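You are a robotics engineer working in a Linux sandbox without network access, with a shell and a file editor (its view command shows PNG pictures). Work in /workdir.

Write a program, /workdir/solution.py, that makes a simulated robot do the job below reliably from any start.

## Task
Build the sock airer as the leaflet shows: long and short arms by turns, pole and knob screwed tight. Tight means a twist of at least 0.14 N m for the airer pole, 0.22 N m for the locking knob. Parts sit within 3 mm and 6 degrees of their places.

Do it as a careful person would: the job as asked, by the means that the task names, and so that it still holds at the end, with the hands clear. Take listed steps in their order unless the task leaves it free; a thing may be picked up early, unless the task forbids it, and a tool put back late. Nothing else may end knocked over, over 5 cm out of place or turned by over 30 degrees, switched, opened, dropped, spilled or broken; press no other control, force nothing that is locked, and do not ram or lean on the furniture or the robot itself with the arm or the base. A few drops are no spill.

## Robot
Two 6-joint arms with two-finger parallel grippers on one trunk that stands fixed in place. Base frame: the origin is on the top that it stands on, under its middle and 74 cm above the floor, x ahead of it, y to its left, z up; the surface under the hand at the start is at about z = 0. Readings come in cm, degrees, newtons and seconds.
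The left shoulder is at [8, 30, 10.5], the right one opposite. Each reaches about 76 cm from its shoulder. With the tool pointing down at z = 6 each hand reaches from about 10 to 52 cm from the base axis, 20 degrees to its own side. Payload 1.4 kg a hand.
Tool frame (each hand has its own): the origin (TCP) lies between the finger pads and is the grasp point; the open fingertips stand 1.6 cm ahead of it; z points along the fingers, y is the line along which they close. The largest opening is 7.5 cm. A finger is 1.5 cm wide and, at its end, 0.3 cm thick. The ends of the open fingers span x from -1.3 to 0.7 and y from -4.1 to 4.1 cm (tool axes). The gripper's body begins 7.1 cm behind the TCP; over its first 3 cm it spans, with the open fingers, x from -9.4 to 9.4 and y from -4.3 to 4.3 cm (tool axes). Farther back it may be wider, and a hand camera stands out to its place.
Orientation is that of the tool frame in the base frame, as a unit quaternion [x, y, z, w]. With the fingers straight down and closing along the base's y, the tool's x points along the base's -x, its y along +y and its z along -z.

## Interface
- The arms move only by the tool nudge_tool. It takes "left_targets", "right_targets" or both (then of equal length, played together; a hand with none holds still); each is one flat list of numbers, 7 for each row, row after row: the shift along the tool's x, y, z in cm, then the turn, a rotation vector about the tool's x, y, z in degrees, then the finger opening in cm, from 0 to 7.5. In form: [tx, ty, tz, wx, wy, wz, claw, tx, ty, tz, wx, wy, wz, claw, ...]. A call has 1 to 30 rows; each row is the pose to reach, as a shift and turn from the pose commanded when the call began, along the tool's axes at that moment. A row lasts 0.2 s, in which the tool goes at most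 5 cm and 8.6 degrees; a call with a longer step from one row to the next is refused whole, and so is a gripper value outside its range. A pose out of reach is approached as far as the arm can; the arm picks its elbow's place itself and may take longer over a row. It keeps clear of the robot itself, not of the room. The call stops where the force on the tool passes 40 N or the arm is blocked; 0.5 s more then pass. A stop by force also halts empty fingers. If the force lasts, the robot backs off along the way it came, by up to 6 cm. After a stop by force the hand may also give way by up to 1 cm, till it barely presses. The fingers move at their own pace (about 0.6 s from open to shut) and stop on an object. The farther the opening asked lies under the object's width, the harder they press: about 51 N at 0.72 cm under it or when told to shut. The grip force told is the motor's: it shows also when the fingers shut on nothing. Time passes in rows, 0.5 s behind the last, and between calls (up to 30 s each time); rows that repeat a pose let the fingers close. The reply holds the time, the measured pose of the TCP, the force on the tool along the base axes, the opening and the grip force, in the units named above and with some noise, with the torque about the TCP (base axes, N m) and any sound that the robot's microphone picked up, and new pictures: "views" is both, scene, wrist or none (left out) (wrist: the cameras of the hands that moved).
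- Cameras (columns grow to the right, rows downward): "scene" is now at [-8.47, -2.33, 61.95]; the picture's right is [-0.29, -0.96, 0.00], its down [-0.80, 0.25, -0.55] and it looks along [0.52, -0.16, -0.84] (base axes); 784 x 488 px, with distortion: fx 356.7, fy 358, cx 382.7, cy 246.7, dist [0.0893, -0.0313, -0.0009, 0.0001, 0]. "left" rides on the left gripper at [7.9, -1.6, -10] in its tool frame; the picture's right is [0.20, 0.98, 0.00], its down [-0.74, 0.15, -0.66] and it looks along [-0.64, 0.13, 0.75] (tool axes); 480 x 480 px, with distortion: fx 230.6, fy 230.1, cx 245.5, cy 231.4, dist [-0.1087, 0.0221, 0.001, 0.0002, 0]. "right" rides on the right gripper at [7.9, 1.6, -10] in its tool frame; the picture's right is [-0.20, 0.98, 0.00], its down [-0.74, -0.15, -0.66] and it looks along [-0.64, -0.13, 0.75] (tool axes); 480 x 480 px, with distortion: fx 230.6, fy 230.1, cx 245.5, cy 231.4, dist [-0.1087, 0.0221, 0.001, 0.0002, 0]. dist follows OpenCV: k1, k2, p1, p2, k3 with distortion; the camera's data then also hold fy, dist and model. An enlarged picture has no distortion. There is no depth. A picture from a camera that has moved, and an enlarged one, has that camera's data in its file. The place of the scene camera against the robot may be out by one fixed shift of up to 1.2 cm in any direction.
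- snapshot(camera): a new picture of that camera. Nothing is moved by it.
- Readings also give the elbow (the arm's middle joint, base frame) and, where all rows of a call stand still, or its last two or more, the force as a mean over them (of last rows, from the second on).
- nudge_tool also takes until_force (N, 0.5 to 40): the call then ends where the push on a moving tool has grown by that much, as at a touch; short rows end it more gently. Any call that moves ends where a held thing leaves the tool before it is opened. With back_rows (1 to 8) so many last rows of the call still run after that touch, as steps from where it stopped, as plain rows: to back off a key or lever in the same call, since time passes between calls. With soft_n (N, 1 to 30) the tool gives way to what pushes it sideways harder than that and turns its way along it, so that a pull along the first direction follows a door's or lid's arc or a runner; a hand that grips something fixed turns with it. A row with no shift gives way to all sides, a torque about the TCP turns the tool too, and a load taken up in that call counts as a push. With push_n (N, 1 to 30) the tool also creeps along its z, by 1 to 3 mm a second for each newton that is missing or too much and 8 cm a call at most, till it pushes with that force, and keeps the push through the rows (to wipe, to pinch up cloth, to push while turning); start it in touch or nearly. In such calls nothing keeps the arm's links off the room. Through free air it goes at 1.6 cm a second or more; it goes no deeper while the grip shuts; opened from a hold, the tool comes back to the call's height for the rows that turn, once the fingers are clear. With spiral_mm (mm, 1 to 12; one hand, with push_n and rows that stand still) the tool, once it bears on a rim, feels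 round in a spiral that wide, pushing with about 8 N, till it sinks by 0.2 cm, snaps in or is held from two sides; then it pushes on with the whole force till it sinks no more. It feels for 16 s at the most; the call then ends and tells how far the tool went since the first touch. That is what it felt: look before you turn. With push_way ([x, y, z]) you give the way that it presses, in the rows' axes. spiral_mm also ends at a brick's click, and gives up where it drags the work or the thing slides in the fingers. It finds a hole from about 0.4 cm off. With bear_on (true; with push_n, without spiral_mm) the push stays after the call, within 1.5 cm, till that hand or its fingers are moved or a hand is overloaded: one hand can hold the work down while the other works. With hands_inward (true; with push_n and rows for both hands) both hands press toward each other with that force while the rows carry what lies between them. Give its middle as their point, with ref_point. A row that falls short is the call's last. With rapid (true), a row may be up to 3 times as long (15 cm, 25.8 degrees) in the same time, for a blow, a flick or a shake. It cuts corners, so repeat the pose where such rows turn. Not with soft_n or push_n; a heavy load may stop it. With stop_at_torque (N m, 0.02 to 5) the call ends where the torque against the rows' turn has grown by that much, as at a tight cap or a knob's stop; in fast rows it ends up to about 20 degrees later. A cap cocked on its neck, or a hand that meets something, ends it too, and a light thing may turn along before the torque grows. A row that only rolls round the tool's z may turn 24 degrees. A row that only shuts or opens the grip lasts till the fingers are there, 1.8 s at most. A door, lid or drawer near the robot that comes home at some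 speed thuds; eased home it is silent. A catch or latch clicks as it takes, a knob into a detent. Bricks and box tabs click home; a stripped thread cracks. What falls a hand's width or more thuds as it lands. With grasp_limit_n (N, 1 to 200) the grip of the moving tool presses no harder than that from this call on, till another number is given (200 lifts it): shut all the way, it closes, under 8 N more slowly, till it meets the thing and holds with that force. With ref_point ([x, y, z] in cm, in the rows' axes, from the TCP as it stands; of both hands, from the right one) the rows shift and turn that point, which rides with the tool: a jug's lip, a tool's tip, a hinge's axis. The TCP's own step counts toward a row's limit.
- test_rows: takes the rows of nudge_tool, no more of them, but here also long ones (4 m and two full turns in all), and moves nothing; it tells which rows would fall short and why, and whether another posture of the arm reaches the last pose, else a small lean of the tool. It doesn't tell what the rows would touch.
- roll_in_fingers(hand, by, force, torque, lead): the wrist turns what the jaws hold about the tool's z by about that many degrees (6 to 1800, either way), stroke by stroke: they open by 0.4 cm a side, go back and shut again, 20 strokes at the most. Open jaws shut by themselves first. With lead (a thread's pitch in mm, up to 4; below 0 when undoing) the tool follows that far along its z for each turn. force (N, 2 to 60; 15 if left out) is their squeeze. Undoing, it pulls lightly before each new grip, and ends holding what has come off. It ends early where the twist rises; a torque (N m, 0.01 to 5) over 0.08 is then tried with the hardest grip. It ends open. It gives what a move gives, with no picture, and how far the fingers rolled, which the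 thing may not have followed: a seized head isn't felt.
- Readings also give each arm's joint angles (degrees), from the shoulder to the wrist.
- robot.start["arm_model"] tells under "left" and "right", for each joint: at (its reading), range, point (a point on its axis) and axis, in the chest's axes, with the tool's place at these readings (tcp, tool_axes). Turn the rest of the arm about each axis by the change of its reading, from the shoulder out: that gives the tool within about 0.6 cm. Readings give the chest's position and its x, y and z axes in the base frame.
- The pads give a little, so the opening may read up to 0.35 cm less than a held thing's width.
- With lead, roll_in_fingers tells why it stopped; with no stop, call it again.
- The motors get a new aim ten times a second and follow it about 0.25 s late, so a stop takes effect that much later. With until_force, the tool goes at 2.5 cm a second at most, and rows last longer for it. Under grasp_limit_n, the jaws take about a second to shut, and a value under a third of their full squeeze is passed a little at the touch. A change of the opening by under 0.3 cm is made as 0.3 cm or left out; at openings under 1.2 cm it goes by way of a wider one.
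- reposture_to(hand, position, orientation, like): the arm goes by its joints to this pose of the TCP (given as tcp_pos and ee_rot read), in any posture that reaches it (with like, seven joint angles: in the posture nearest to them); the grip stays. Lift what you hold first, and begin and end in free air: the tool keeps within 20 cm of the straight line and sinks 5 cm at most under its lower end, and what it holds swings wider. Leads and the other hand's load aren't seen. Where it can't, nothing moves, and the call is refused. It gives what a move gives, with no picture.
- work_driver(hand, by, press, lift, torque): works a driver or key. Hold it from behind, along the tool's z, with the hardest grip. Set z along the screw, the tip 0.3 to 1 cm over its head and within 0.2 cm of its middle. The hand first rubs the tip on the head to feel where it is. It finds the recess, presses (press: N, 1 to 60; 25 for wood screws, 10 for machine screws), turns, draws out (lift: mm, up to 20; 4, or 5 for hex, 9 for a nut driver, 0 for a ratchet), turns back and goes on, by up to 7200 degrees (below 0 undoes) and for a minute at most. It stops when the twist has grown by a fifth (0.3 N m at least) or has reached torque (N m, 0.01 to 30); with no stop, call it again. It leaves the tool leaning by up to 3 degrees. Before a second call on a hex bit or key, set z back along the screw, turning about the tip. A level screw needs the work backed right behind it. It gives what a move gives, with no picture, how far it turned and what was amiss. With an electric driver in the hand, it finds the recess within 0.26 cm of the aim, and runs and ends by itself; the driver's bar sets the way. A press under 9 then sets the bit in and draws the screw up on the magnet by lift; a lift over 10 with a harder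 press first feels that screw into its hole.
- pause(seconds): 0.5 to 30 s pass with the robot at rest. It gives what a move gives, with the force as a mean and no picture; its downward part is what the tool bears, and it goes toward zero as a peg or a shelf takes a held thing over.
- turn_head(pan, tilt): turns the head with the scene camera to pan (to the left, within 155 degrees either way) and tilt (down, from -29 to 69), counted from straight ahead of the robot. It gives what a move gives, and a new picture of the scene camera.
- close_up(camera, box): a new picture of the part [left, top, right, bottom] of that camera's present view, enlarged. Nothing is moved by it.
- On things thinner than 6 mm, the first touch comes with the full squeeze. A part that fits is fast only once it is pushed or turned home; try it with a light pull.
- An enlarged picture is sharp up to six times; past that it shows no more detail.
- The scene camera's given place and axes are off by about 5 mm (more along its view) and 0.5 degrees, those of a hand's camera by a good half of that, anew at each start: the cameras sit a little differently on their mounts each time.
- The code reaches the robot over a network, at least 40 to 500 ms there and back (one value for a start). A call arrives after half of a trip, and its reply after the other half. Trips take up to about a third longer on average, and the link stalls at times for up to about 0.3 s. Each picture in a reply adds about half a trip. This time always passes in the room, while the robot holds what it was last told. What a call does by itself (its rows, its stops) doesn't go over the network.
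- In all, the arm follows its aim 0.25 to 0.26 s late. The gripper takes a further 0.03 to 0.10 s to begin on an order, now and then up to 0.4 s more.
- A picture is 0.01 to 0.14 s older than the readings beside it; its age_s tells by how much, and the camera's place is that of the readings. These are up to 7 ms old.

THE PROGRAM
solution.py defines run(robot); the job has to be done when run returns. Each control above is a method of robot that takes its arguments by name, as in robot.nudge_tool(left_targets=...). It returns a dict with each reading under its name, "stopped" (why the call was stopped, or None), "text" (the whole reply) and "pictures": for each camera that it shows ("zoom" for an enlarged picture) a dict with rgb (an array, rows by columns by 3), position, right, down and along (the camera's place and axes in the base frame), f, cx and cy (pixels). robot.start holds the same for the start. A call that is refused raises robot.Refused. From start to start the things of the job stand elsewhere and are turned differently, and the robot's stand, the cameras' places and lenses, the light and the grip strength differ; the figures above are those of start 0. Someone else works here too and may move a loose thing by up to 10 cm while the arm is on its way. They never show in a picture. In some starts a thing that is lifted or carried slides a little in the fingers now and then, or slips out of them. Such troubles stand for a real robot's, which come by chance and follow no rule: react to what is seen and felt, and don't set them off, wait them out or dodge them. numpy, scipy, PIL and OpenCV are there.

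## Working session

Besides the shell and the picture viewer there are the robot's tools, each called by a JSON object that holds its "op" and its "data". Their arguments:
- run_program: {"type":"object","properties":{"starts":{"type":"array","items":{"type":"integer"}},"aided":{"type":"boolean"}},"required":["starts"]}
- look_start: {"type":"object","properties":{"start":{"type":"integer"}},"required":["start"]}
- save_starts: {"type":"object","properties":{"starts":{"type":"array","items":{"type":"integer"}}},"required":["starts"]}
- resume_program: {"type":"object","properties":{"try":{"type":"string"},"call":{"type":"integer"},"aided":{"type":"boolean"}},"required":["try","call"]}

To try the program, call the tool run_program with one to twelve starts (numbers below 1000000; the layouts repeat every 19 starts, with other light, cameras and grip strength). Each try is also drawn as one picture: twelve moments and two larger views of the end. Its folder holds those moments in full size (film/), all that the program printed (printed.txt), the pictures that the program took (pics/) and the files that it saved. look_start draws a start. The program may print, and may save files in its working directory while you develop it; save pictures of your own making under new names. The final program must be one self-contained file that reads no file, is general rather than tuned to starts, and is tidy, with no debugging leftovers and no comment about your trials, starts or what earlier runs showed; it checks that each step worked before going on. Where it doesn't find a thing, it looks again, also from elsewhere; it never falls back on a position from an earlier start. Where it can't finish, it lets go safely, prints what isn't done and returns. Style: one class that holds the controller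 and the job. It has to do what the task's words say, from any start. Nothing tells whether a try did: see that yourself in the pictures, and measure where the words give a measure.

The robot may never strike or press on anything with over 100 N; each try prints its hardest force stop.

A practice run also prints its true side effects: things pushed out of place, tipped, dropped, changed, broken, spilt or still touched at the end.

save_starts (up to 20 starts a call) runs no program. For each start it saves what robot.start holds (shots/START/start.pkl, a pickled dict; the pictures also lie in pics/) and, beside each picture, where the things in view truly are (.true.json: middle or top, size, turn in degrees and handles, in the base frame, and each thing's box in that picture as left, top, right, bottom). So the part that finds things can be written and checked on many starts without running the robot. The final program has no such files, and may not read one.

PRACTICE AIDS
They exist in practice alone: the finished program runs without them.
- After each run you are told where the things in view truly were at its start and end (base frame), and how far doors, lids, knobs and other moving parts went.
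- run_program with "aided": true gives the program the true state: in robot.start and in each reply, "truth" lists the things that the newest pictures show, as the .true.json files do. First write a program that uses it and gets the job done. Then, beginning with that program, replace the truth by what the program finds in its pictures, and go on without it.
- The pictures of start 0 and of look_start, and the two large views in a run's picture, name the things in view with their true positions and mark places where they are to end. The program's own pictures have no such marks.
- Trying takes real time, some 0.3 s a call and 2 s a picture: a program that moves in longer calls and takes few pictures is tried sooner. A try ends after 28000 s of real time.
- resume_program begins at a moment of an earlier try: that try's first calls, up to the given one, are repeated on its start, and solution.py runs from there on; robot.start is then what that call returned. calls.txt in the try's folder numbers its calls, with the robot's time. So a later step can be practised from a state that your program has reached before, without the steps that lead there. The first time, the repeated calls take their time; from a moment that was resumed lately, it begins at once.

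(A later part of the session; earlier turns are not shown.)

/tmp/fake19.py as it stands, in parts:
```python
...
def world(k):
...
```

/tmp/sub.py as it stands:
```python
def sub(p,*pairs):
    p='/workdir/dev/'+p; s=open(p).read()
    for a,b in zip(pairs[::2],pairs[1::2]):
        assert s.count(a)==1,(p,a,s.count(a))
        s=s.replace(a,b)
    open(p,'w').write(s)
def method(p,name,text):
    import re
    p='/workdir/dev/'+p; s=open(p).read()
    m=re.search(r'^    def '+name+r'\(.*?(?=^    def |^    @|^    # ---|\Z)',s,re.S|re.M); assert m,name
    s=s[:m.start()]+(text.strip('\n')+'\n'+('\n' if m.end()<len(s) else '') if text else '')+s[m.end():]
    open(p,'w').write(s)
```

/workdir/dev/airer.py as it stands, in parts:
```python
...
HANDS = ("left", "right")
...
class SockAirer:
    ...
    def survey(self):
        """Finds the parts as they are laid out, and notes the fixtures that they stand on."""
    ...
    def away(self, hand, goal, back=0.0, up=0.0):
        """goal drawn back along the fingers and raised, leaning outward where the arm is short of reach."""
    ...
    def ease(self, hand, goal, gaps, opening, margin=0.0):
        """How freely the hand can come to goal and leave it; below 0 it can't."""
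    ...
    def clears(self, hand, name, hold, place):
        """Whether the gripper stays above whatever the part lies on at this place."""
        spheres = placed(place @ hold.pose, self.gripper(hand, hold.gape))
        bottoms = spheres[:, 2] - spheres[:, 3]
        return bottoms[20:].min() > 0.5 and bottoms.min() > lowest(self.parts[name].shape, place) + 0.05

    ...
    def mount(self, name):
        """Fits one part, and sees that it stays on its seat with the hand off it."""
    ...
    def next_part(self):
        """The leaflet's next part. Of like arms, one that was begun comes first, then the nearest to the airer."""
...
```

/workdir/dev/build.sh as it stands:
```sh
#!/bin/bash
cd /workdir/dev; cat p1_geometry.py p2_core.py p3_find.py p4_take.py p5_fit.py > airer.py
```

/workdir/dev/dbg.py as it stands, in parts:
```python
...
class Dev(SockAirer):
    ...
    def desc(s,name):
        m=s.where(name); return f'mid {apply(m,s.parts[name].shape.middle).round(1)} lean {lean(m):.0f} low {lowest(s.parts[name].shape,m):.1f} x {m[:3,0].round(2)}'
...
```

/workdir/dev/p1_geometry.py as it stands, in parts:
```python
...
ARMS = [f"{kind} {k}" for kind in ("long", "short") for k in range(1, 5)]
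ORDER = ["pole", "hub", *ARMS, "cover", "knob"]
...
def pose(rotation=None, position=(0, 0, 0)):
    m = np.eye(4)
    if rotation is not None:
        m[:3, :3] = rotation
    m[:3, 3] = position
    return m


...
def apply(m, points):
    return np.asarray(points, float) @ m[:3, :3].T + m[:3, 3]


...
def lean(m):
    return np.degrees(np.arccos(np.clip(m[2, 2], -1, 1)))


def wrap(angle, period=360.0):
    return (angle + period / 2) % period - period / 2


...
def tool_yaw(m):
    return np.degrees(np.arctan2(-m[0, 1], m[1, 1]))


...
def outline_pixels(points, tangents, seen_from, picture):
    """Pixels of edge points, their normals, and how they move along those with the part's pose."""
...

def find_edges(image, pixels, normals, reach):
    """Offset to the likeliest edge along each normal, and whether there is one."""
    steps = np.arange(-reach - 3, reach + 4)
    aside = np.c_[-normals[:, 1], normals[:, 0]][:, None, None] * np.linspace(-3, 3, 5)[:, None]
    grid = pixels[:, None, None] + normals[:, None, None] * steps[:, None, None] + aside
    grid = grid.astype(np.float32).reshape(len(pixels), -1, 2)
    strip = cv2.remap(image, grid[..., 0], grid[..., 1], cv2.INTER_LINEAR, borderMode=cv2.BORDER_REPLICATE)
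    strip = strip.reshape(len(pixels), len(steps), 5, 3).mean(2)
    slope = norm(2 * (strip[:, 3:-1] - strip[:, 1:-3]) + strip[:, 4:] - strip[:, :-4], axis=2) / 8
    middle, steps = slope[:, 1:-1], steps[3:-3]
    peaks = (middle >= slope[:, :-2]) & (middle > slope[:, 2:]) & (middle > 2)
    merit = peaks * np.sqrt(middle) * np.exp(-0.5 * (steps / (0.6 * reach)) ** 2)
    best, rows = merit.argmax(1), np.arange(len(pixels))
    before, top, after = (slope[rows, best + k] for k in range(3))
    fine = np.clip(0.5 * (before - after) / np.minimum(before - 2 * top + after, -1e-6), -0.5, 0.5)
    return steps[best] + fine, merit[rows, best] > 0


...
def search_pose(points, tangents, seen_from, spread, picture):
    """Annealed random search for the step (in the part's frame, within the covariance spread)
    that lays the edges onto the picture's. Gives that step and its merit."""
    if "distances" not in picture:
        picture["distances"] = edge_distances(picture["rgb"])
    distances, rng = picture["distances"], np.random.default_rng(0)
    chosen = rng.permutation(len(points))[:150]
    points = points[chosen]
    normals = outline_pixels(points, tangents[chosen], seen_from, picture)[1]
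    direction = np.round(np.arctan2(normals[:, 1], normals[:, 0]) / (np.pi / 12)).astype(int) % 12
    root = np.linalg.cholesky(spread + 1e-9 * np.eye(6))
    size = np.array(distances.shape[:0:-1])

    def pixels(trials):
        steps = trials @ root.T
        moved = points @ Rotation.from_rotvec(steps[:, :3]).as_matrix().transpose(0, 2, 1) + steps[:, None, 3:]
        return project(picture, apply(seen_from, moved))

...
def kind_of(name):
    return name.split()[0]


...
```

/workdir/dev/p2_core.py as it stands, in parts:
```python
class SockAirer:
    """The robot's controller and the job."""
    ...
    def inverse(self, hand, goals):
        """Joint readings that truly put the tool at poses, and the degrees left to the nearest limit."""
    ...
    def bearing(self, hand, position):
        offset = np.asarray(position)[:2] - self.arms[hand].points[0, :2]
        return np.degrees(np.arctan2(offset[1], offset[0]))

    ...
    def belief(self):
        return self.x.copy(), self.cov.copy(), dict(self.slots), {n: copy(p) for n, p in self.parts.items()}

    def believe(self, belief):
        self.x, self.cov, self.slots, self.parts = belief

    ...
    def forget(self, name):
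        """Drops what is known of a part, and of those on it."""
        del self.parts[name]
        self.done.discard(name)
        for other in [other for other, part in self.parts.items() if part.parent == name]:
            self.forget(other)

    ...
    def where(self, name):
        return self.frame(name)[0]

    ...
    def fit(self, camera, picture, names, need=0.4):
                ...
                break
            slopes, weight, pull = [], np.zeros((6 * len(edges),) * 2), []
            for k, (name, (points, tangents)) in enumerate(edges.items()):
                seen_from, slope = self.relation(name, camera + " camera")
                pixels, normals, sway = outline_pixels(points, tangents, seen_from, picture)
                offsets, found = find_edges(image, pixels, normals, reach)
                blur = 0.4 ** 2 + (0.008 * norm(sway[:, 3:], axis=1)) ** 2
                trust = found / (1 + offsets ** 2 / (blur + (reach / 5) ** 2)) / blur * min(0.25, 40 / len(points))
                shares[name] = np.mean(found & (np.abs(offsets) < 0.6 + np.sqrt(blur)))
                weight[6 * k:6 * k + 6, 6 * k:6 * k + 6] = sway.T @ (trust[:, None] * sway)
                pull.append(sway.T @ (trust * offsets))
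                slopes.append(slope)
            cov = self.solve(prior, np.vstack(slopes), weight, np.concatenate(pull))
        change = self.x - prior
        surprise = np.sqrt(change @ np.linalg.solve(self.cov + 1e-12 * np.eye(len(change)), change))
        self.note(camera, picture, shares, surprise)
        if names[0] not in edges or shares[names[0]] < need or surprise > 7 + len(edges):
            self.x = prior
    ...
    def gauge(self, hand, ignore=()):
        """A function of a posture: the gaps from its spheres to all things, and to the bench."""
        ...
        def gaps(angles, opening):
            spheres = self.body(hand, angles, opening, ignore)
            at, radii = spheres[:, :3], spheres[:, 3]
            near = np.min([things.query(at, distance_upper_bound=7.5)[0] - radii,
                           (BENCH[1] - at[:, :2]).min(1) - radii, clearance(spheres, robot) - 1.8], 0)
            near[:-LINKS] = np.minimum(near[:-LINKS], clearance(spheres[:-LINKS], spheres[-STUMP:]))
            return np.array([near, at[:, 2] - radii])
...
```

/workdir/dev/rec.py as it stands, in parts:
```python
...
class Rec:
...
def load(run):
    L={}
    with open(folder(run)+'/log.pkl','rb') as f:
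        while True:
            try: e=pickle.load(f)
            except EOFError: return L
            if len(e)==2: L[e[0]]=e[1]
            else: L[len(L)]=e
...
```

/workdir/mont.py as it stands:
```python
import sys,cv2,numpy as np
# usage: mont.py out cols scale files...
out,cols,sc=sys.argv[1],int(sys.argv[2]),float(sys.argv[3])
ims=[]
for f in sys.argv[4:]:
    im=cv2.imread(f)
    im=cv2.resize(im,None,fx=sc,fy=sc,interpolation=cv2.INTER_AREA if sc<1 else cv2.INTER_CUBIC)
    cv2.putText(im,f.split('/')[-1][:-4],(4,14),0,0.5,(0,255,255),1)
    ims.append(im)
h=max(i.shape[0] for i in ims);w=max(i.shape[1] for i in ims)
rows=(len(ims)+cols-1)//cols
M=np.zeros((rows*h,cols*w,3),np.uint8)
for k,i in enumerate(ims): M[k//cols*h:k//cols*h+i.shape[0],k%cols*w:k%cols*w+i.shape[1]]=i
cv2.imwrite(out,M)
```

```bash
cd /workdir; cat > /tmp/why.py <<'EOF'
import sys; sys.path.insert(0,'/tmp')
from fake19 import *
def why(s,name):
    place=s.where(name); gaps=s.gauge('right',ignore=(name,*HANDS)); print(name,s.desc(name),'foot',s.where('foot')[:2,3].round(1))
    for n in s.parts:
        if n!=name and s.parts[n].parent is None:
            d=cKDTree(apply(s.where(n),s.parts[n].shape.cloud)).query(apply(place,s.parts[name].shape.cloud))[0].min()
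            if d<9: print('   near',n,round(d,1),s.desc(n))
    rows=[]
    for hold in s.holds[kind_of(name)]:
        if not hold.proper: continue
        goal=place@hold.pose; aside=wrap(tool_yaw(goal)-s.bearing('right',place[:3,3]))
        if abs(aside)>120: continue
        out=[]
        for back,up in ((0,0),(8,0),(3,0),(0,1.5),(4,1.5)):
            a,room=s.inverse('right',s.away('right',goal,back,up) if back+up else goal); th,be=gaps(a,hold.gape)[:,:-6]
            out.append(f'r{room:.0f} f{th[:20].min():.1f} b{th[20:].min():.1f}@{20+th[20:].argmin()}/{len(th)} z{be[20:].min():.1f}')
        rows.append((s.ease('right',goal,gaps,hold.gape),f'   aside {aside:.0f} tilt {180-lean(hold.pose):.0f} clears {s.clears("right",name,hold,place)} '+' | '.join(out)))
    for e,r in sorted(rows,reverse=True)[:5]: print(round(e,2),r)
for k,name in ((12,'short 4'),(16,'long 4'),(16,'knob'),(18,'knob')):
    s=world(k)
    if k==12:
        for n in ('pole','hub'): s.forget(n)
    else:
        while s.next_part()!=name: s.cur=s.next_part(); SockAirer.mount(s,s.cur)
    print('layout',k); why(s,name)
EOF
python /tmp/why.py
```

```text
layout 12
short 4 mid [ 22.4 -47.9   5.1] lean 107 low 3.9 x [-0.99  0.07  0.09] foot [ 29.1 -22.8]
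   near short 1 1.2 mid [ 23.8 -45.2   3. ] lean 0 low 1.1 x [ 1.  0. -0.]
   near short 2 0.2 mid [ 23.8 -49.6   3. ] lean 0 low 1.1 x [ 1.  0. -0.]
   near short 3 8.9 mid [ 23.9 -58.6   2.8] lean 1 low 1.0 x [1. 0. 0.]
   near knob 8.5 mid [ 34.7 -39.4   1.7] lean 0 low 0.1 x [ 0.97  0.25 -0.  ]
   near rack short 1.1 mid [ 24.5 -51.1   1.6] lean 0 low -0.0 x [1.   0.01 0.  ]
-8.02    aside 54 tilt 30 clears False r-58 f-1.3 b-2.3@33/48 z-7.5 | r-90 f22.2 b14.6@35/48 z14.2 | r-69 f-1.3 b-1.7@40/48 z-6.6 | r-57 f-1.3 b-1.8@22/48 z-5.3 | r-90 f22.2 b14.6@35/48 z14.2
-8.02    aside 54 tilt 35 clears False r-60 f-1.2 b-2.5@33/48 z-7.5 | r-90 f22.2 b14.6@35/48 z14.2 | r-73 f-1.7 b-2.9@40/48 z-6.5 | r-59 f-0.9 b-1.8@28/48 z-5.3 | r-90 f22.2 b14.6@35/48 z14.2
layout 16
long 4 mid [30.4 -5.1  3. ] lean 2 low 1.1 x [-1. -0.  0.] foot [ 33.6 -27.4]
   near cover 6.9 mid [ 43.2 -13.3   0.6] lean 0 low 0.0 x [ 1. -0.  0.]
   near long 2 8.2 mid [29.8  3.7  3. ] lean 0 low 1.1 x [1.   0.01 0.  ]
   near long 3 3.8 mid [29.8 -0.7  3. ] lean 0 low 1.1 x [1.   0.01 0.  ]
   near rack long 0.3 mid [31.9  1.5  1.6] lean 0 low -0.0 x [1.   0.01 0.  ]
layout 16
knob mid [ 39.4 -39.9   1.7] lean 0 low 0.1 x [0.95 0.3  0.  ] foot [ 33.6 -27.4]
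   near foot 3.7 mid [ 33.6 -27.4   2.3] lean 0 low 0.0 x [ 1. -0.  0.]
   near rack short 7.7 mid [ 28.5 -56.4   1.6] lean 0 low -0.0 x [1. 0. 0.]
   near board 6.6 mid [ 48.2 -57.3   0.4] lean 0 low -0.0 x [1. 0. 0.]
-0.17    aside 79 tilt 36 clears True r28 f2.5 b1.9@29/48 z4.9 | r12 f2.7 b0.9@22/48 z11.4 | r24 f4.7 b0.0@22/48 z7.4 | r28 f3.3 b1.3@22/48 z6.4 | r19 f2.6 b-1.0@22/48 z9.7
-0.23    aside 64 tilt 40 clears True r45 f2.2 b2.2@29/48 z4.0 | r25 f2.7 b0.6@22/48 z10.1 | r39 f4.3 b-0.0@22/48 z6.3 | r43 f3.0 b1.3@22/48 z5.5 | r33 f2.7 b-1.4@22/48 z8.6
-0.3    aside 94 tilt 36 clears True r10 f3.1 b2.4@22/48 z4.9 | r-0 f3.9 b1.5@22/48 z11.3 | r7 f5.0 b0.3@22/48 z7.4 | r10 f3.8 b1.1@22/48 z6.4 | r6 f3.2 b-0.1@22/48 z9.7
-0.47    aside 79 tilt 40 clears True r25 f2.5 b1.0@29/48 z4.0 | r10 f3.7 b1.9@22/48 z10.1 | r21 f5.0 b0.3@22/48 z6.3 | r25 f3.4 b1.1@22/48 z5.5 | r18 f3.1 b-0.3@22/48 z8.6
-0.56    aside 34 tilt 36 clears True r48 f2.0 b-0.4@34/48 z4.9 | r47 f1.0 b-0.9@22/48 z11.4 | r49 f3.3 b-0.7@33/48 z7.4 | r50 f2.8 b-0.9@33/48 z6.4 | r52 f2.5 b-0.7@25/48 z9.7
layout 18
knob mid [ 49.9 -30.8   1.6] lean 69 low 0.0 x [ 0.36  0.   -0.93] foot [ 33. -18.]
   near leaflet 3.0 mid [ 62.2 -26.3  13. ] lean 0 low -0.4 x [ 1.    0.05 -0.  ]
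   near board 4.7 mid [ 47.5 -48.    0.4] lean 0 low -0.0 x [1. 0. 0.]
-9.3    aside 91 tilt 40 clears False r-90 f18.1 b15.1@20/48 z13.5 | r-90 f18.4 b15.5@20/48 z13.5 | r-90 f18.2 b15.2@20/48 z13.5 | r-90 f18.1 b15.1@20/48 z13.5 | r-90 f18.2 b15.3@20/48 z13.5
-9.3    aside 91 tilt 36 clears False r-90 f18.7 b15.5@20/48 z13.5 | r-90 f18.9 b15.8@20/48 z13.5 | r-90 f18.8 b15.6@20/48 z13.5 | r-90 f18.7 b15.5@20/48 z13.5 | r-90 f18.8 b15.7@20/48 z13.5
-9.3    aside 7 tilt 40 clears True r-90 f21.6 b17.9@36/48 z13.5 | r-90 f21.8 b17.8@35/48 z13.5 | r-90 f21.7 b17.9@36/48 z13.5 | r-90 f21.6 b17.9@36/48 z13.5 | r-90 f21.7 b17.9@36/48 z13.5
-9.3    aside 7 tilt 36 clears True r-90 f21.8 b17.9@36/48 z13.5 | r-90 f21.9 b17.9@36/48 z13.5 | r-90 f21.8 b17.9@36/48 z13.5 | r-90 f21.8 b17.9@36/48 z13.5 | r-90 f21.8 b17.9@36/48 z13.5
-9.3    aside 54 tilt 40 clears False r-90 f19.5 b15.7@20/48 z13.5 | r-90 f19.6 b15.9@20/48 z13.5 | r-90 f19.5 b15.8@20/48 z13.5 | r-90 f19.5 b15.7@20/48 z13.5 | r-90 f19.6 b15.8@20/48 z13.5
```

```bash
cd /workdir; python - <<'EOF'
import json,glob
for k in range(19):
    T=json.load(open(glob.glob(f'/workdir/shots/{k}/pics/*scene.true.json')[0]))['things']
    print(k,' | '.join(f"{t['name'].split()[-1]} {t['centre'][0]:.0f},{t['centre'][1]:.0f},{t['foot_top_z'][0]}"+(f" T{t['tilt']}" if t['tilt']>1 else '') for t in T if 'arm' not in t['name'] and 'pole' not in t['name']),{t['yaw'] for t in T if 'arm' in t['name']},len([t for t in T if 'arm' in t['name']]))
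EOF
grep -n "long4\|long 4" runs/021_start111/dev.txt | head -20; grep -n "short4\|short 4" runs/021_start107/dev.txt | head
```

```text
0 hub 60,9,0.0 | cover 43,-1,0.0 | knob 39,-34,0.0 | foot 33,-18,0.0 {0.0} 8
1 hub 32,28,0.0 | cover 53,2,0.0 | knob 43,-32,0.0 | foot 33,-18,0.0 | leaflet 63,-28,0.0 {0.0} 8
2 hub 44,14,0.0 | cover 40,27,0.0 | knob 51,-44,1.0 | foot 33,-18,0.0 {0.0} 8
3 hub 44,18,0.0 | cover 37,-4,0.0 | knob 53,-41,0.0 | foot 33,-18,0.0 {0.0} 8
4 hub 43,10,0.0 | cover 33,26,0.0 | knob 50,-38,1.0 | foot 33,-18,0.0 {0.0} 8
5 hub 34,-7,0.0 | cover 9,-11,0.0 | knob 33,-43,0.0 | leaflet 53,-18,0.0 | foot 28,-23,0.0 {0.0} 8
6 hub 42,26,0.0 | cover 19,-2,0.0 | knob 48,-44,1.0 | foot 33,-18,0.0 {0.0} 8
7 hub 42,-3,0.0 | cover 48,14,0.0 | knob 47,-35,0.0 | foot 33,-18,0.0 {0.0} 8
8 hub 48,-22,0.0 | cover 50,2,0.0 | knob 51,-60,1.0 | foot 33,-28,0.0 {0.0} 8
9 hub 20,16,0.0 | cover 33,-14,0.0 | knob 38,-55,0.0 | foot 33,-28,0.0 | leaflet 59,-15,0.0 {0.0} 8
10 hub 51,15,0.0 | cover 37,-1,0.0 | knob 50,-44,1.0 | foot 33,-18,0.0 {0.0} 8
11 hub 55,18,0.0 | cover 43,2,0.0 | knob 45,-42,1.0 | foot 33,-18,0.0 {0.0} 8
12 hub 46,10,0.0 | cover 32,18,0.0 | knob 34,-40,0.0 | leaflet 54,-20,0.0 | foot 28,-23,0.0 {0.0} 8
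13 hub 23,27,0.0 | cover 42,-3,0.0 | knob 34,-44,-1.2 T68 | foot 33,-18,0.0 {0.0} 8
14 hub 42,6,0.0 | cover 35,27,0.0 | knob 39,-35,0.0 | foot 33,-18,0.0 {0.0} 8
15 hub 33,20,0.0 | cover 34,-9,0.0 | knob 35,-39,0.0 | foot 28,-23,0.0 | leaflet 58,-17,0.0 {0.0} 8
16 hub 43,15,0.0 | cover 43,-14,0.0 | knob 39,-41,0.0 | foot 33,-28,0.0 | leaflet 63,-29,0.0 {0.0} 8
17 hub 42,3,0.0 | cover 16,-11,0.0 | knob 49,-49,1.0 | foot 33,-28,0.0 | leaflet 64,-21,0.0 {0.0} 8
18 hub 60,15,0.0 | cover 44,9,0.0 | knob 50,-31,0.0 T180 | foot 33,-18,0.0 {0.0} 8
12:[12] fit scene x5.6 long4:141.08 sur 0.0
168:== checkpoint long 4 call 235 t=423.4
169:-- pick long 4 left from None mid [30.3 -5.2  3. ] lean 2 low 1.1 x [-1. -0.  0.] hold [13.1 -0.   0.6] tilt 42 
170:[239] fit left x5.1 long4:0.87 sur 2.4
171:[241] fit left x5.0 long4:0.82 sur 4.2
172:[243] at long 4 left dev [ 0.02 -0.05  0.09] [ 0.  -0.1  0.6] sd 0.25 F[0.5, -4.8, -0.7] Tz -0.01 o2.62 g0.2 
173:[244] shut long 4 left dev [-0.04 -0.08  0.02] [0.2 0.2 0. ] sd 0.25 F[-1.3, 6.2, 1.2] Tz -0.02 o0.81 g39.8 
174:[246] fit left x5.6 long4:0.60 sur 1.1
175:[247] fit left x3.8 long4:0.48 sur 1.5
176:[248] fit left x2.7 long4:0.44 sur 1.0
177:PRINT Setback: the long 4 isn't in the left hand as it was.
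178:== RECOVER the long 4 isn't in the left hand as it was
180:[251] fit left x5.6 long4:0.61 sur 0.5
181:[252] fit left x3.8 long4:0.37 sur 4.0
182:[253] fit left x2.7 long4:0.57 sur 0.8
183:[255] down long 4 at [ 17.82 -12.67   3.25] sd 8.20 F[-0.1, -0.5, 1.3] Tz 0.04 o0.79 g39.0 
198:   missing ['long 4'] done 5
199:== checkpoint long 4 call 270 t=468.8
200:[272] fit scene x6.0 long4:200.00 sur 1.0
201:-- identify long 4 scene: mid [14.6 -6.   0.4] lean 90 low -0.1 x [ 0.29 -0.96  0.01]
17:[16] fit scene x6.1 short4:184.02 sur 0.0
47:[47] fit scene x6.1 short4:0.28 sur 3.4
52:   missing ['pole', 'short 4'] done 0
56:[53] fit scene x6.1 short4:20.21 sur 3.0
57:[53] fit scene x6.1 short4:50.70 sur 4.0
58:[53] fit scene x6.1 short4:50.86 sur 4.0
59:-- identify short 4 scene: mid [ 22.1 -48.4   4.4] lean 106 low 3.2 x [-0.99  0.07  0.09]
136:[162] fit scene x6.0 short4:0.69 sur 2.8
220:[274] fit scene x6.0 short4:0.67 sur 0.5
304:[384] fit scene x6.0 short4:0.70 sur 1.2
```

```bash
cd /workdir; head -20 runs/021_start111/dev.txt; ls runs/021_start111/ov | head -30; python mont.py pics/m.png 2 1 runs/021_start111/ov/0011*.jpg runs/021_start111/ov/0012*.jpg runs/021_start111/ov/0239.jpg runs/021_start111/ov/0246.jpg
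```

```text
[4] fit scene x5.8 foot:270.93 sur 0.0
[5] fit scene x2.6 leaflet:312.89 sur 0.0
[6] fit scene x4.3 pole:157.08 sur 0.0
[7] fit scene x6.0 hub:314.60 sur 0.0
[8] fit scene x6.0 cover:157.00 sur 0.0
[9] fit scene x5.4 long1:148.20 sur 0.0
[9] fit scene x5.4 long1:225.96 sur 0.0
[10] fit scene x5.4 long2:158.36 sur 0.0
[10] fit scene x5.4 long2:214.00 sur 0.0
[11] fit scene x5.5 long3:137.37 sur 0.0
[11] fit scene x5.5 long3:174.61 sur 0.0
[12] fit scene x5.6 long4:141.08 sur 0.0
[13] fit scene x6.1 short1:174.49 sur 0.0
[14] fit scene x6.1 short2:186.20 sur 0.0
[15] fit scene x6.2 short3:185.60 sur 0.0
[16] fit scene x6.2 short4:184.14 sur 0.0
[17] fit scene x6.0 knob:73.98 sur 0.0
== checkpoint pole call 17 t=9.3
-- pick pole right from None mid [ 48.2 -64.8  10.4] lean 0 low 1.0 x [ 1. -0. -0.] hold [ 0.  0. 12.] tilt 35 proper
[20] fit right x1.9 pole:0.90 sur 1.4
0004.jpg
0005.jpg
0006.jpg
0007.jpg
0008.jpg
0009.jpg
0009_1.jpg
0010.jpg
0010_1.jpg
0011.jpg
0011_1.jpg
0012.jpg
0013.jpg
0014.jpg
0015.jpg
0016.jpg
0017.jpg
0020.jpg
0022.jpg
0026.jpg
0028.jpg
0029.jpg
0031.jpg
0032.jpg
0040.jpg
0041.jpg
0044.jpg
0085.jpg
0102.jpg
0110.jpg
```

View /workdir/pics/m.png

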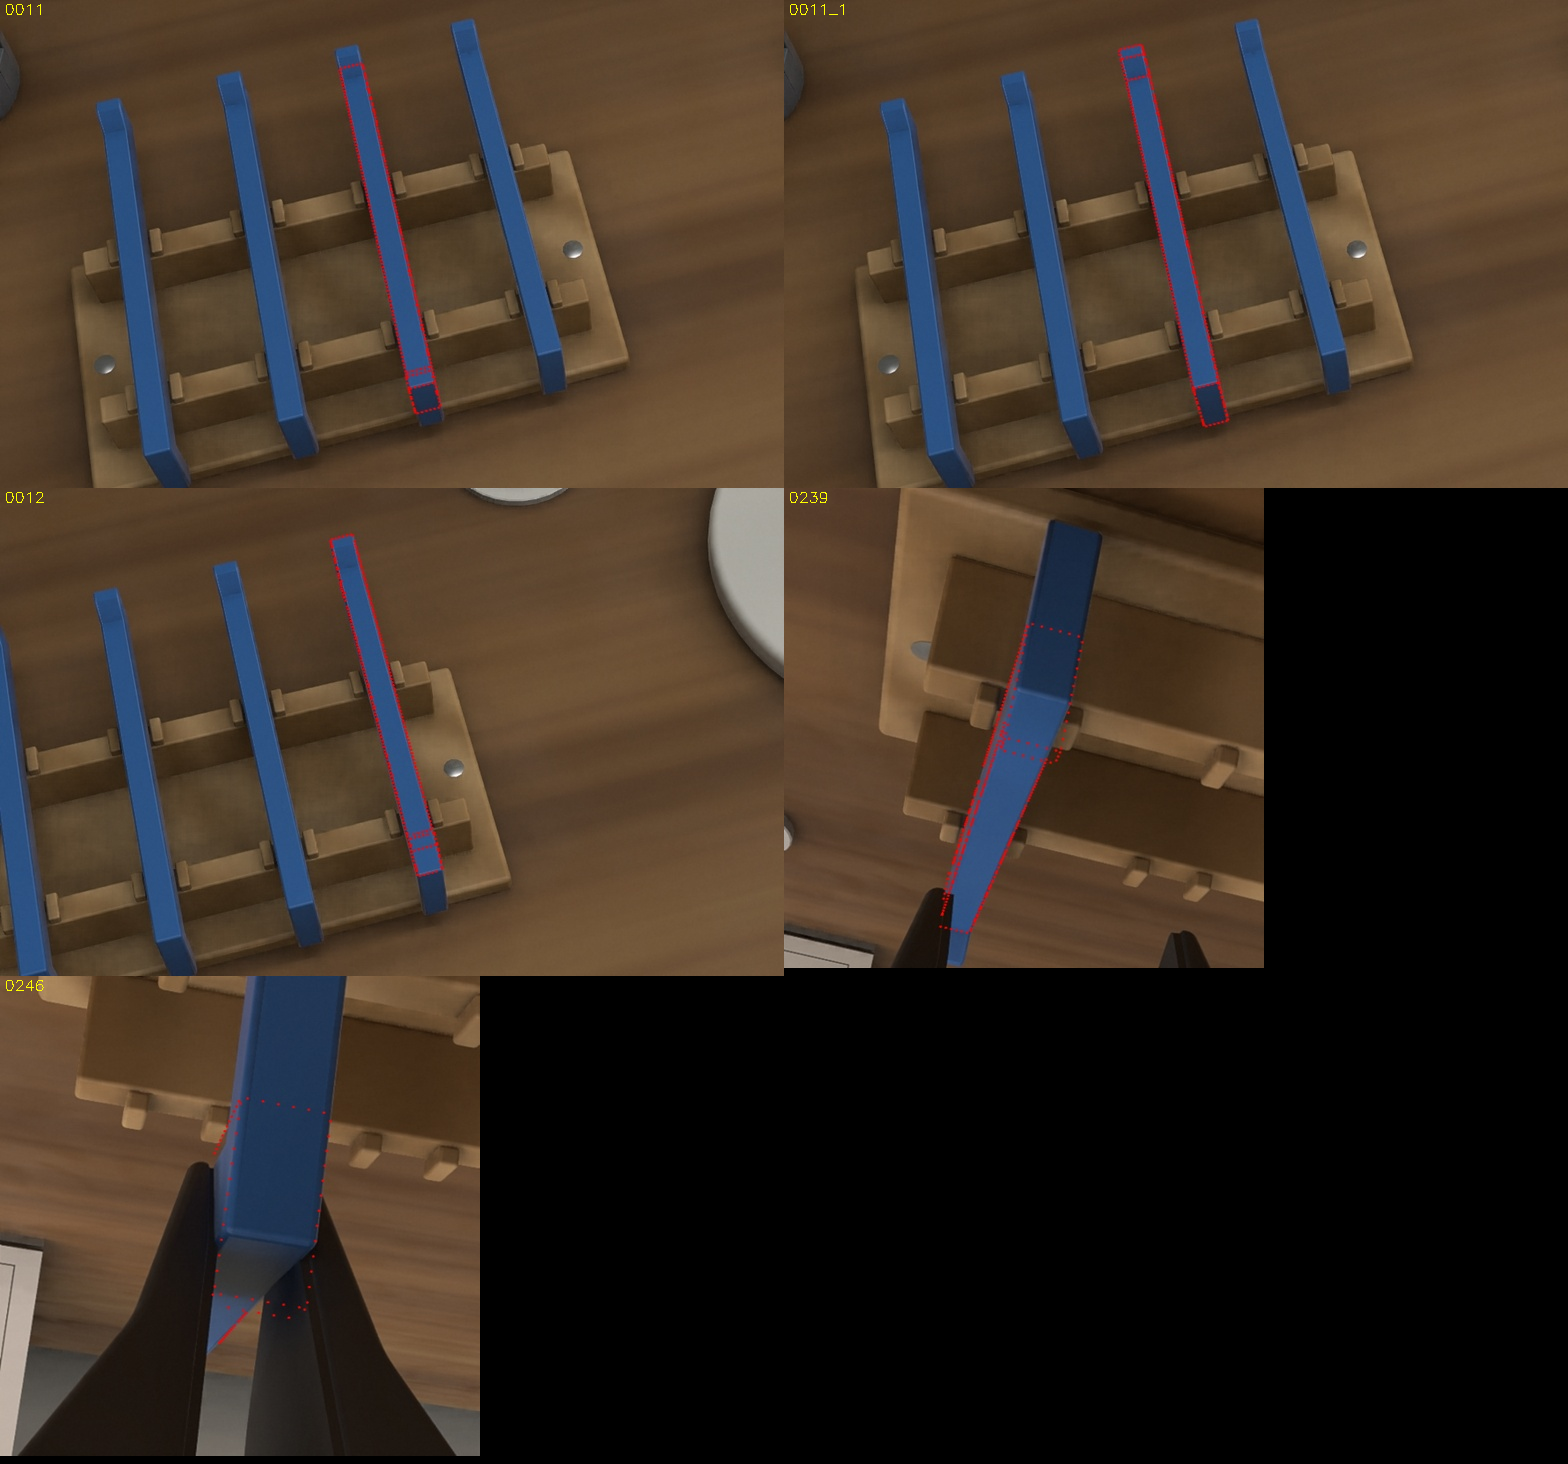

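```bash
cd /workdir; cat > /tmp/sv2.py <<'EOF'
import sys; sys.path.insert(0,'/workdir/dev')
from dbg import *
class V(Dev):
    def weigh(s,name,guess,camera,zoom,*a):
        s.last=None
        r=SockAirer.weigh(s,name,guess,camera,zoom,*a)
        b=s.belief(); s.believe(r[1]); m=s.where(name); s.believe(b)
        print(f'   {name} guess yaw {guess.yaw} sc {guess.score:.2f} at {guess.pose[:2,3].round(1)} -> ev {r[0]:.0f} at {m[:3,3].round(1)} {s.last}'); return r
    def note(s,camera,picture,shares,surprise): s.last=({k:round(v,2) for k,v in shares.items()},round(surprise,1))
    def tint(s,*a): return SockAirer.tint(s,*a)
s=V(Rec(None,sys.argv[1],17)); s.survey()
EOF
python /tmp/sv2.py 021_start111 2>&1 | tail -50
```

```text
   foot guess yaw 0 sc 0.73 at [ 33.8 -27.6] -> ev 271 at [ 33.3 -27.5   0. ] ({'foot': np.float64(0.93)}, np.float64(1.0))
   leaflet guess yaw -1 sc 0.67 at [ 53.5 -27.7] -> ev 313 at [ 54.2 -28.1  -0.2] ({'leaflet': np.float64(0.96)}, np.float64(2.4))
   leaflet guess yaw -33 sc 0.39 at [ 51.7 -21.5] -> ev 0 at [ 51.7 -21.5   0. ] ({'leaflet': np.float64(0.14)}, np.float64(1.2))
   pole guess yaw 0 sc 0.77 at [ 48.  -65.2] -> ev 157 at [ 47.7 -64.7   0.9] ({'pole': np.float64(0.92)}, np.float64(1.0))
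   hub guess yaw 0 sc 0.86 at [42.9 15.2] -> ev 315 at [42.7 15.2  0. ] ({'hub': np.float64(0.9)}, np.float64(1.5))
   cover guess yaw 0 sc 0.96 at [ 43.4 -13.6] -> ev 157 at [ 43.  -13.3   0. ] ({'cover': np.float64(0.91)}, np.float64(0.7))
   long 1 guess yaw 180 sc 0.84 at [37.3  8.4] -> ev 148 at [36.8  8.2  4.2] ({'long 1': np.float64(0.8)}, np.float64(0.8))
   long 1 guess yaw 0 sc 0.78 at [23.1  8.4] -> ev 226 at [22.6  8.1  4.2] ({'long 1': np.float64(0.99)}, np.float64(0.9))
   long 2 guess yaw 180 sc 0.86 at [36.5  4. ] -> ev 158 at [36.   3.8  4.2] ({'long 2': np.float64(0.84)}, np.float64(1.3))
   long 2 guess yaw 0 sc 0.82 at [23.1  4. ] -> ev 214 at [22.7  3.8  4.2] ({'long 2': np.float64(0.97)}, np.float64(0.9))
   long 3 guess yaw 180 sc 0.83 at [36.5 -0.4] -> ev 137 at [36.5 -0.6  4.2] ({'long 3': np.float64(0.91)}, np.float64(1.4))
   long 3 guess yaw 0 sc 0.81 at [22.7 -0.4] -> ev 175 at [22.7 -0.6  4.2] ({'long 3': np.float64(0.99)}, np.float64(1.0))
   long 4 guess yaw 180 sc 0.79 at [36.5 -4.8] -> ev 141 at [37.4 -4.9  4.2] ({'long 4': np.float64(0.94)}, np.float64(5.2))
   long 4 guess yaw 0 sc 0.79 at [23.5 -4.8] -> ev 112 at [22.8 -5.   4.2] ({'long 4': np.float64(0.77)}, np.float64(2.7))
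   short 1 guess yaw 0 sc 0.96 at [ 23.1 -50. ] -> ev 174 at [ 22.7 -49.7   4.2] ({'short 1': np.float64(0.94)}, np.float64(0.7))
   short 1 guess yaw 174 sc 0.83 at [ 33.3 -50.5] -> ev 76 at [ 32.9 -49.7   4.2] ({'short 1': np.float64(0.64)}, np.float64(1.8))
   short 2 guess yaw 0 sc 0.91 at [ 23.1 -54.4] -> ev 186 at [ 22.8 -54.1   4.2] ({'short 2': np.float64(0.98)}, np.float64(0.7))
   short 2 guess yaw 180 sc 0.82 at [ 33.7 -54.4] -> ev 91 at [ 33.1 -54.2   4.1] ({'short 2': np.float64(0.69)}, np.float64(2.2))
   short 3 guess yaw 0 sc 0.91 at [ 23.5 -59.2] -> ev 186 at [ 22.9 -58.6   4.2] ({'short 3': np.float64(0.97)}, np.float64(1.1))
   short 3 guess yaw 180 sc 0.79 at [ 33.7 -58.8] -> ev 92 at [ 33.6 -58.5   4.2] ({'short 3': np.float64(0.68)}, np.float64(0.3))
   short 4 guess yaw 0 sc 0.91 at [ 23.5 -63.6] -> ev 184 at [ 23.  -63.1   4.2] ({'short 4': np.float64(0.97)}, np.float64(1.1))
   short 4 guess yaw 174 sc 0.79 at [ 34.1 -64.1] -> ev 90 at [ 33.7 -63.    4.2] ({'short 4': np.float64(0.67)}, np.float64(1.8))
   knob guess yaw 0 sc 0.97 at [ 39.1 -39.6] -> ev 74 at [ 39.4 -39.9   0.1] ({'knob': np.float64(0.99)}, np.float64(1.3))
replay done
```

```bash
cd /workdir/dev && cat > /tmp/e2.py <<'EOF'
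import sys; sys.path.insert(0,'/tmp')
from sub import *
sub('p1_geometry.py','''def find_edges(''','''def rarity(normals):
    """Weights for edge points that make the few across a slender part count as much as the many along it."""
    weights = (normals @ inv(normals.T @ normals + 8 * np.eye(2)) * normals).sum(1)
    return weights / weights.sum()


def find_edges(''',
'''    chosen = rng.permutation(len(points))[:150]
    points = points[chosen]
    normals = outline_pixels(points, tangents[chosen], seen_from, picture)[1]
''','''    normals = outline_pixels(points, tangents, seen_from, picture)[1]
    chosen = np.searchsorted(np.cumsum(rarity(normals)), (np.arange(150) + 0.5) / 150)
    points, normals = points[chosen], normals[chosen]
''')
sub('p2_core.py','''                shares[name] = np.mean(found & (np.abs(offsets) < 0.6 + np.sqrt(blur)))
''','''                shares[name] = rarity(normals) @ (found & (np.abs(offsets) < 0.6 + np.sqrt(blur)))
''')
EOF
python /tmp/e2.py; ./build.sh; cd /workdir; cat > /tmp/sv3.py <<'EOF'
import sys; sys.path.insert(0,'/workdir/dev')
from dbg import *
class V(Dev):
    def weigh(s,name,guess,camera,zoom,*a):
        s.last=None
        r=SockAirer.weigh(s,name,guess,camera,zoom,*a)
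        if name!=getattr(s,'ln',None): print(f'| {name[0]+name[-1]}',end=' '); s.ln=name
        if name!='leaflet' or r[0]: print(f'{"F" if name in ARMS and 90<guess.yaw<270 else ""}{s.last[0]:.2f}/{s.last[1]:.0f}',end=' ')
        return r
    def note(s,camera,picture,shares,surprise): s.last=(next(iter(shares.values())),surprise)
    def tint(s,*a): return SockAirer.tint(s,*a)
    def log(s,*a): pass
for r in sys.argv[1:]:
    print(r[-3:],end=' ')
    s=V(Rec(None,r,17))
    try: s.survey()
    except SystemExit: pass
    print([n for n in ARMS if n in s.parts and s.where(n)[0,0]<0.9],[n for n in ORDER if n not in s.parts])
EOF
(python /tmp/sv3.py 021_start10{0,1,2,3,4,5} 020_start0 > /tmp/f1.txt 2>&1 & python /tmp/sv3.py 021_start1{06,07,08,09,10,11} 020_start13 > /tmp/f2.txt 2>&1; wait); cat /tmp/f1.txt /tmp/f2.txt
```

```text
100 | ft 0.97/1 | lt 0.90/2 | pe 0.87/1 | hb 0.93/2 | cr 0.81/1 | l1 F0.65/1 0.99/1 | l2 F0.67/1 0.98/1 | l3 F0.64/1 0.97/1 | l4 F0.69/2 0.92/2 | s1 0.93/1 F0.59/2 | s2 0.94/1 F0.63/1 | s3 0.95/1 F0.58/1 | s4 0.95/1 F0.55/2 | kb 1.00/1 [] []
101 | ft 0.96/2 | lt 0.93/2 | pe 0.89/1 | hb 0.93/2 | cr 0.84/1 | l1 F0.58/1 0.95/1 | l2 F0.65/1 0.95/1 | l3 F0.74/1 0.96/1 | l4 F0.74/1 0.99/1 | s1 0.94/1 F0.67/2 | s2 0.92/0 F0.57/2 | s3 0.96/1 F0.61/2 | s4 0.95/1 F0.61/2 | kb 0.98/1 [] []
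102 | ft 0.95/1 | lt 1.00/2 | pe 0.87/1 | hb 0.93/2 | cr 0.90/1 | l1 0.96/1 F0.55/1 | l2 0.93/1 F0.68/2 | l3 F0.72/2 0.92/1 | l4 F0.60/1 0.95/1 | s1 0.94/1 F0.60/2 | s2 0.95/1 F0.58/1 | s3 0.97/1 F0.66/2 | s4 0.97/1 F0.61/2 | kb 0.98/1 [] []
103 | ft 0.94/1 | lt 0.96/2 | pe 0.91/1 | hb 0.95/1 | cr 0.90/1 | l1 F0.77/1 0.95/1 | l2 F0.64/2 0.90/1 | l3 F0.73/1 1.00/1 | l4 0.80/2 F0.59/2 | s1 0.97/1 F0.59/2 | s2 0.96/2 F0.65/2 | s3 0.98/1 F0.60/2 | s4 0.95/1 F0.61/2 | kb 0.99/1 [] []
104 | ft 0.94/0 | lt 0.93/2 | pe 0.87/1 | hb 0.94/2 | cr 0.88/0 | l1 F0.75/1 0.99/1 | l2 F0.80/1 0.97/1 | l3 F0.82/3 0.98/2 | l4 0.93/3 F0.83/4 | s1 0.97/1 F0.59/2 | s2 0.95/1 F0.62/1 | s3 0.96/1 F0.59/2 | s4 0.96/1 F0.66/2 | kb 0.99/1 [] []
105 | ft 0.97/1 | lt 0.98/2 | pe 0.89/1 | hb 0.94/2 | cr 0.87/0 | l1 F0.65/2 0.97/1 | l2 F0.58/1 0.97/1 | l3 F0.62/1 0.98/1 | l4 F0.56/2 0.92/1 | s1 0.94/1 F0.59/2 | s2 0.95/1 F0.56/1 | s3 0.94/0 F0.59/2 | s4 0.95/1 F0.55/2 | kb 0.98/1 [] []
rt0 | ft 0.97/1 | lt 0.99/3 | pe 0.87/1 | hb 0.94/1 | cr 0.89/1 | l1 F0.58/1 0.97/1 | l2 F0.58/1 0.97/1 | l3 F0.70/1 0.98/1 | l4 F0.58/1 0.93/1 | s1 0.95/1 F0.56/2 | s2 0.96/0 F0.63/2 | s3 0.95/1 F0.63/2 | s4 0.98/1 F0.58/2 | kb 1.00/1 [] []
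106 | ft 0.96/1 | lt 0.84/2 | pe 0.81/1 | hb 0.00/0 0.00/0 0.00/0 | cr 0.00/0 0.00/0 0.00/0 0.00/0 | l1 F0.00/0 0.00/0 F0.00/0 0.00/0 F0.00/0 0.00/0 0.00/0 F0.00/0 [] ['hub', 'long 1', 'long 2', 'long 3', 'long 4', 'short 1', 'short 2', 'short 3', 'short 4', 'cover', 'knob']
107 | ft 0.96/0 | lt 0.88/2 | pe 0.83/1 | hb 0.88/1 | cr 0.89/1 | l1 F0.62/1 0.91/1 | l2 F0.65/1 0.98/1 | l3 F0.62/1 0.90/1 | l4 F0.67/2 0.90/1 | s1 0.94/1 F0.60/0 | s2 0.95/1 F0.63/2 | s3 0.98/1 F0.63/3 | s4 0.94/1 F0.60/3 | kb 1.00/1 [] []
108 | ft 0.97/1 | lt 0.88/2 | pe 0.88/1 | hb 0.00/0 0.00/0 0.00/0 0.00/0 | cr 0.00/0 0.00/0 0.00/0 0.00/0 | l1 F0.00/0 0.00/0 F0.00/0 0.00/0 F0.00/0 0.00/0 [] ['hub', 'long 1', 'long 2', 'long 3', 'long 4', 'short 1', 'short 2', 'short 3', 'short 4', 'cover', 'knob']
109 | ft 0.97/1 | lt 0.97/2 | pe 0.87/1 | hb 0.00/0 0.00/0 0.00/0 0.00/0 | cr 0.84/1 | l1 F0.62/2 0.97/1 | l2 F0.00/0 0.00/0 F0.00/0 0.00/0 F0.00/0 0.00/0 F0.00/0 | l3 F0.00/0 0.00/0 [] ['hub', 'long 2', 'long 3', 'long 4', 'short 1', 'short 2', 'short 3', 'short 4', 'knob']
110 | ft 0.97/2 | lt 0.93/2 | pe 0.88/1 | hb 0.93/2 | cr 0.89/0 | l1 F0.68/1 0.95/1 | l2 F0.65/0 0.97/1 | l3 F0.56/1 0.95/1 | l4 F0.77/2 0.97/1 | s1 0.94/1 F0.56/2 | s2 0.96/1 F0.64/2 | s3 0.96/1 F0.59/2 | s4 0.94/1 F0.60/1 | kb 1.00/1 [] []
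111 | ft 0.93/1 | lt 0.96/2 | pe 0.84/1 | hb 0.90/2 | cr 0.91/1 | l1 F0.62/2 0.99/1 | l2 F0.62/1 0.94/1 | l3 F0.71/2 0.98/1 | l4 0.83/3 F0.69/4 | s1 0.95/1 F0.59/2 | s2 0.98/1 F0.62/2 | s3 0.97/1 F0.62/2 | s4 0.97/1 F0.60/2 | kb 0.99/1 [] []
t13 | ft 0.97/1 | lt 0.89/2 | pe 0.87/1 | hb 0.00/0 0.00/0 0.00/0 0.00/0 | cr 0.84/0 | l1 F0.60/1 0.99/1 | l2 F0.00/0 0.00/0 F0.00/0 0.00/0 F0.00/0 0.00/0 F0.00/0 | l3 F0.00/0 0.00/0 [] ['hub', 'long 2', 'long 3', 'long 4', 'short 1', 'short 2', 'short 3', 'short 4', 'knob']
```

```bash
cd /workdir; cat > /tmp/sv4.py <<'EOF'
import sys; sys.path.insert(0,'/workdir/dev')
from dbg import *
class V(Dev):
    def sightings(s,kind,*a):
        f=super().sightings(kind,*a)
        if kind=='hub':
            print([(round(g.score,2),g.pose[:2,3].round(0).tolist()) for g in f[:5]])
            pic=a[2]; cv2.imwrite(f'pics/own_{r[-3:]}.png',np.hstack([pic['rgb'][:,:,::-1],np.uint8(255*np.dstack([a[3]]*3))])); raise SystemExit
        return f
    def log(s,*a): pass
for r in sys.argv[1:]:
    s=V(Rec(None,r,17))
    try: s.survey()
    except SystemExit: pass
EOF
python /tmp/sv4.py 021_start1{06,08,09,11} 020_start13; python mont.py pics/m.png 1 1 pics/own_106.png pics/own_108.png
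```

```text
[(np.float64(0.34), [65.0, -85.0]), (np.float64(0.31), [69.0, -89.0]), (np.float64(0.28), [38.0, -84.0]), (np.float64(0.28), [63.0, -83.0])]
[(np.float64(0.36), [65.0, -84.0]), (np.float64(0.33), [36.0, -84.0]), (np.float64(0.3), [69.0, -89.0]), (np.float64(0.29), [45.0, -84.0])]
[(np.float64(0.4), [64.0, -84.0]), (np.float64(0.34), [69.0, -88.0]), (np.float64(0.29), [49.0, -84.0]), (np.float64(0.28), [55.0, -84.0])]
[(np.float64(0.86), [43.0, 15.0]), (np.float64(0.46), [63.0, 39.0]), (np.float64(0.39), [38.0, 38.0]), (np.float64(0.39), [32.0, 39.0])]
[(np.float64(0.34), [65.0, -85.0]), (np.float64(0.34), [70.0, -90.0]), (np.float64(0.32), [36.0, -84.0]), (np.float64(0.29), [52.0, -84.0])]
```

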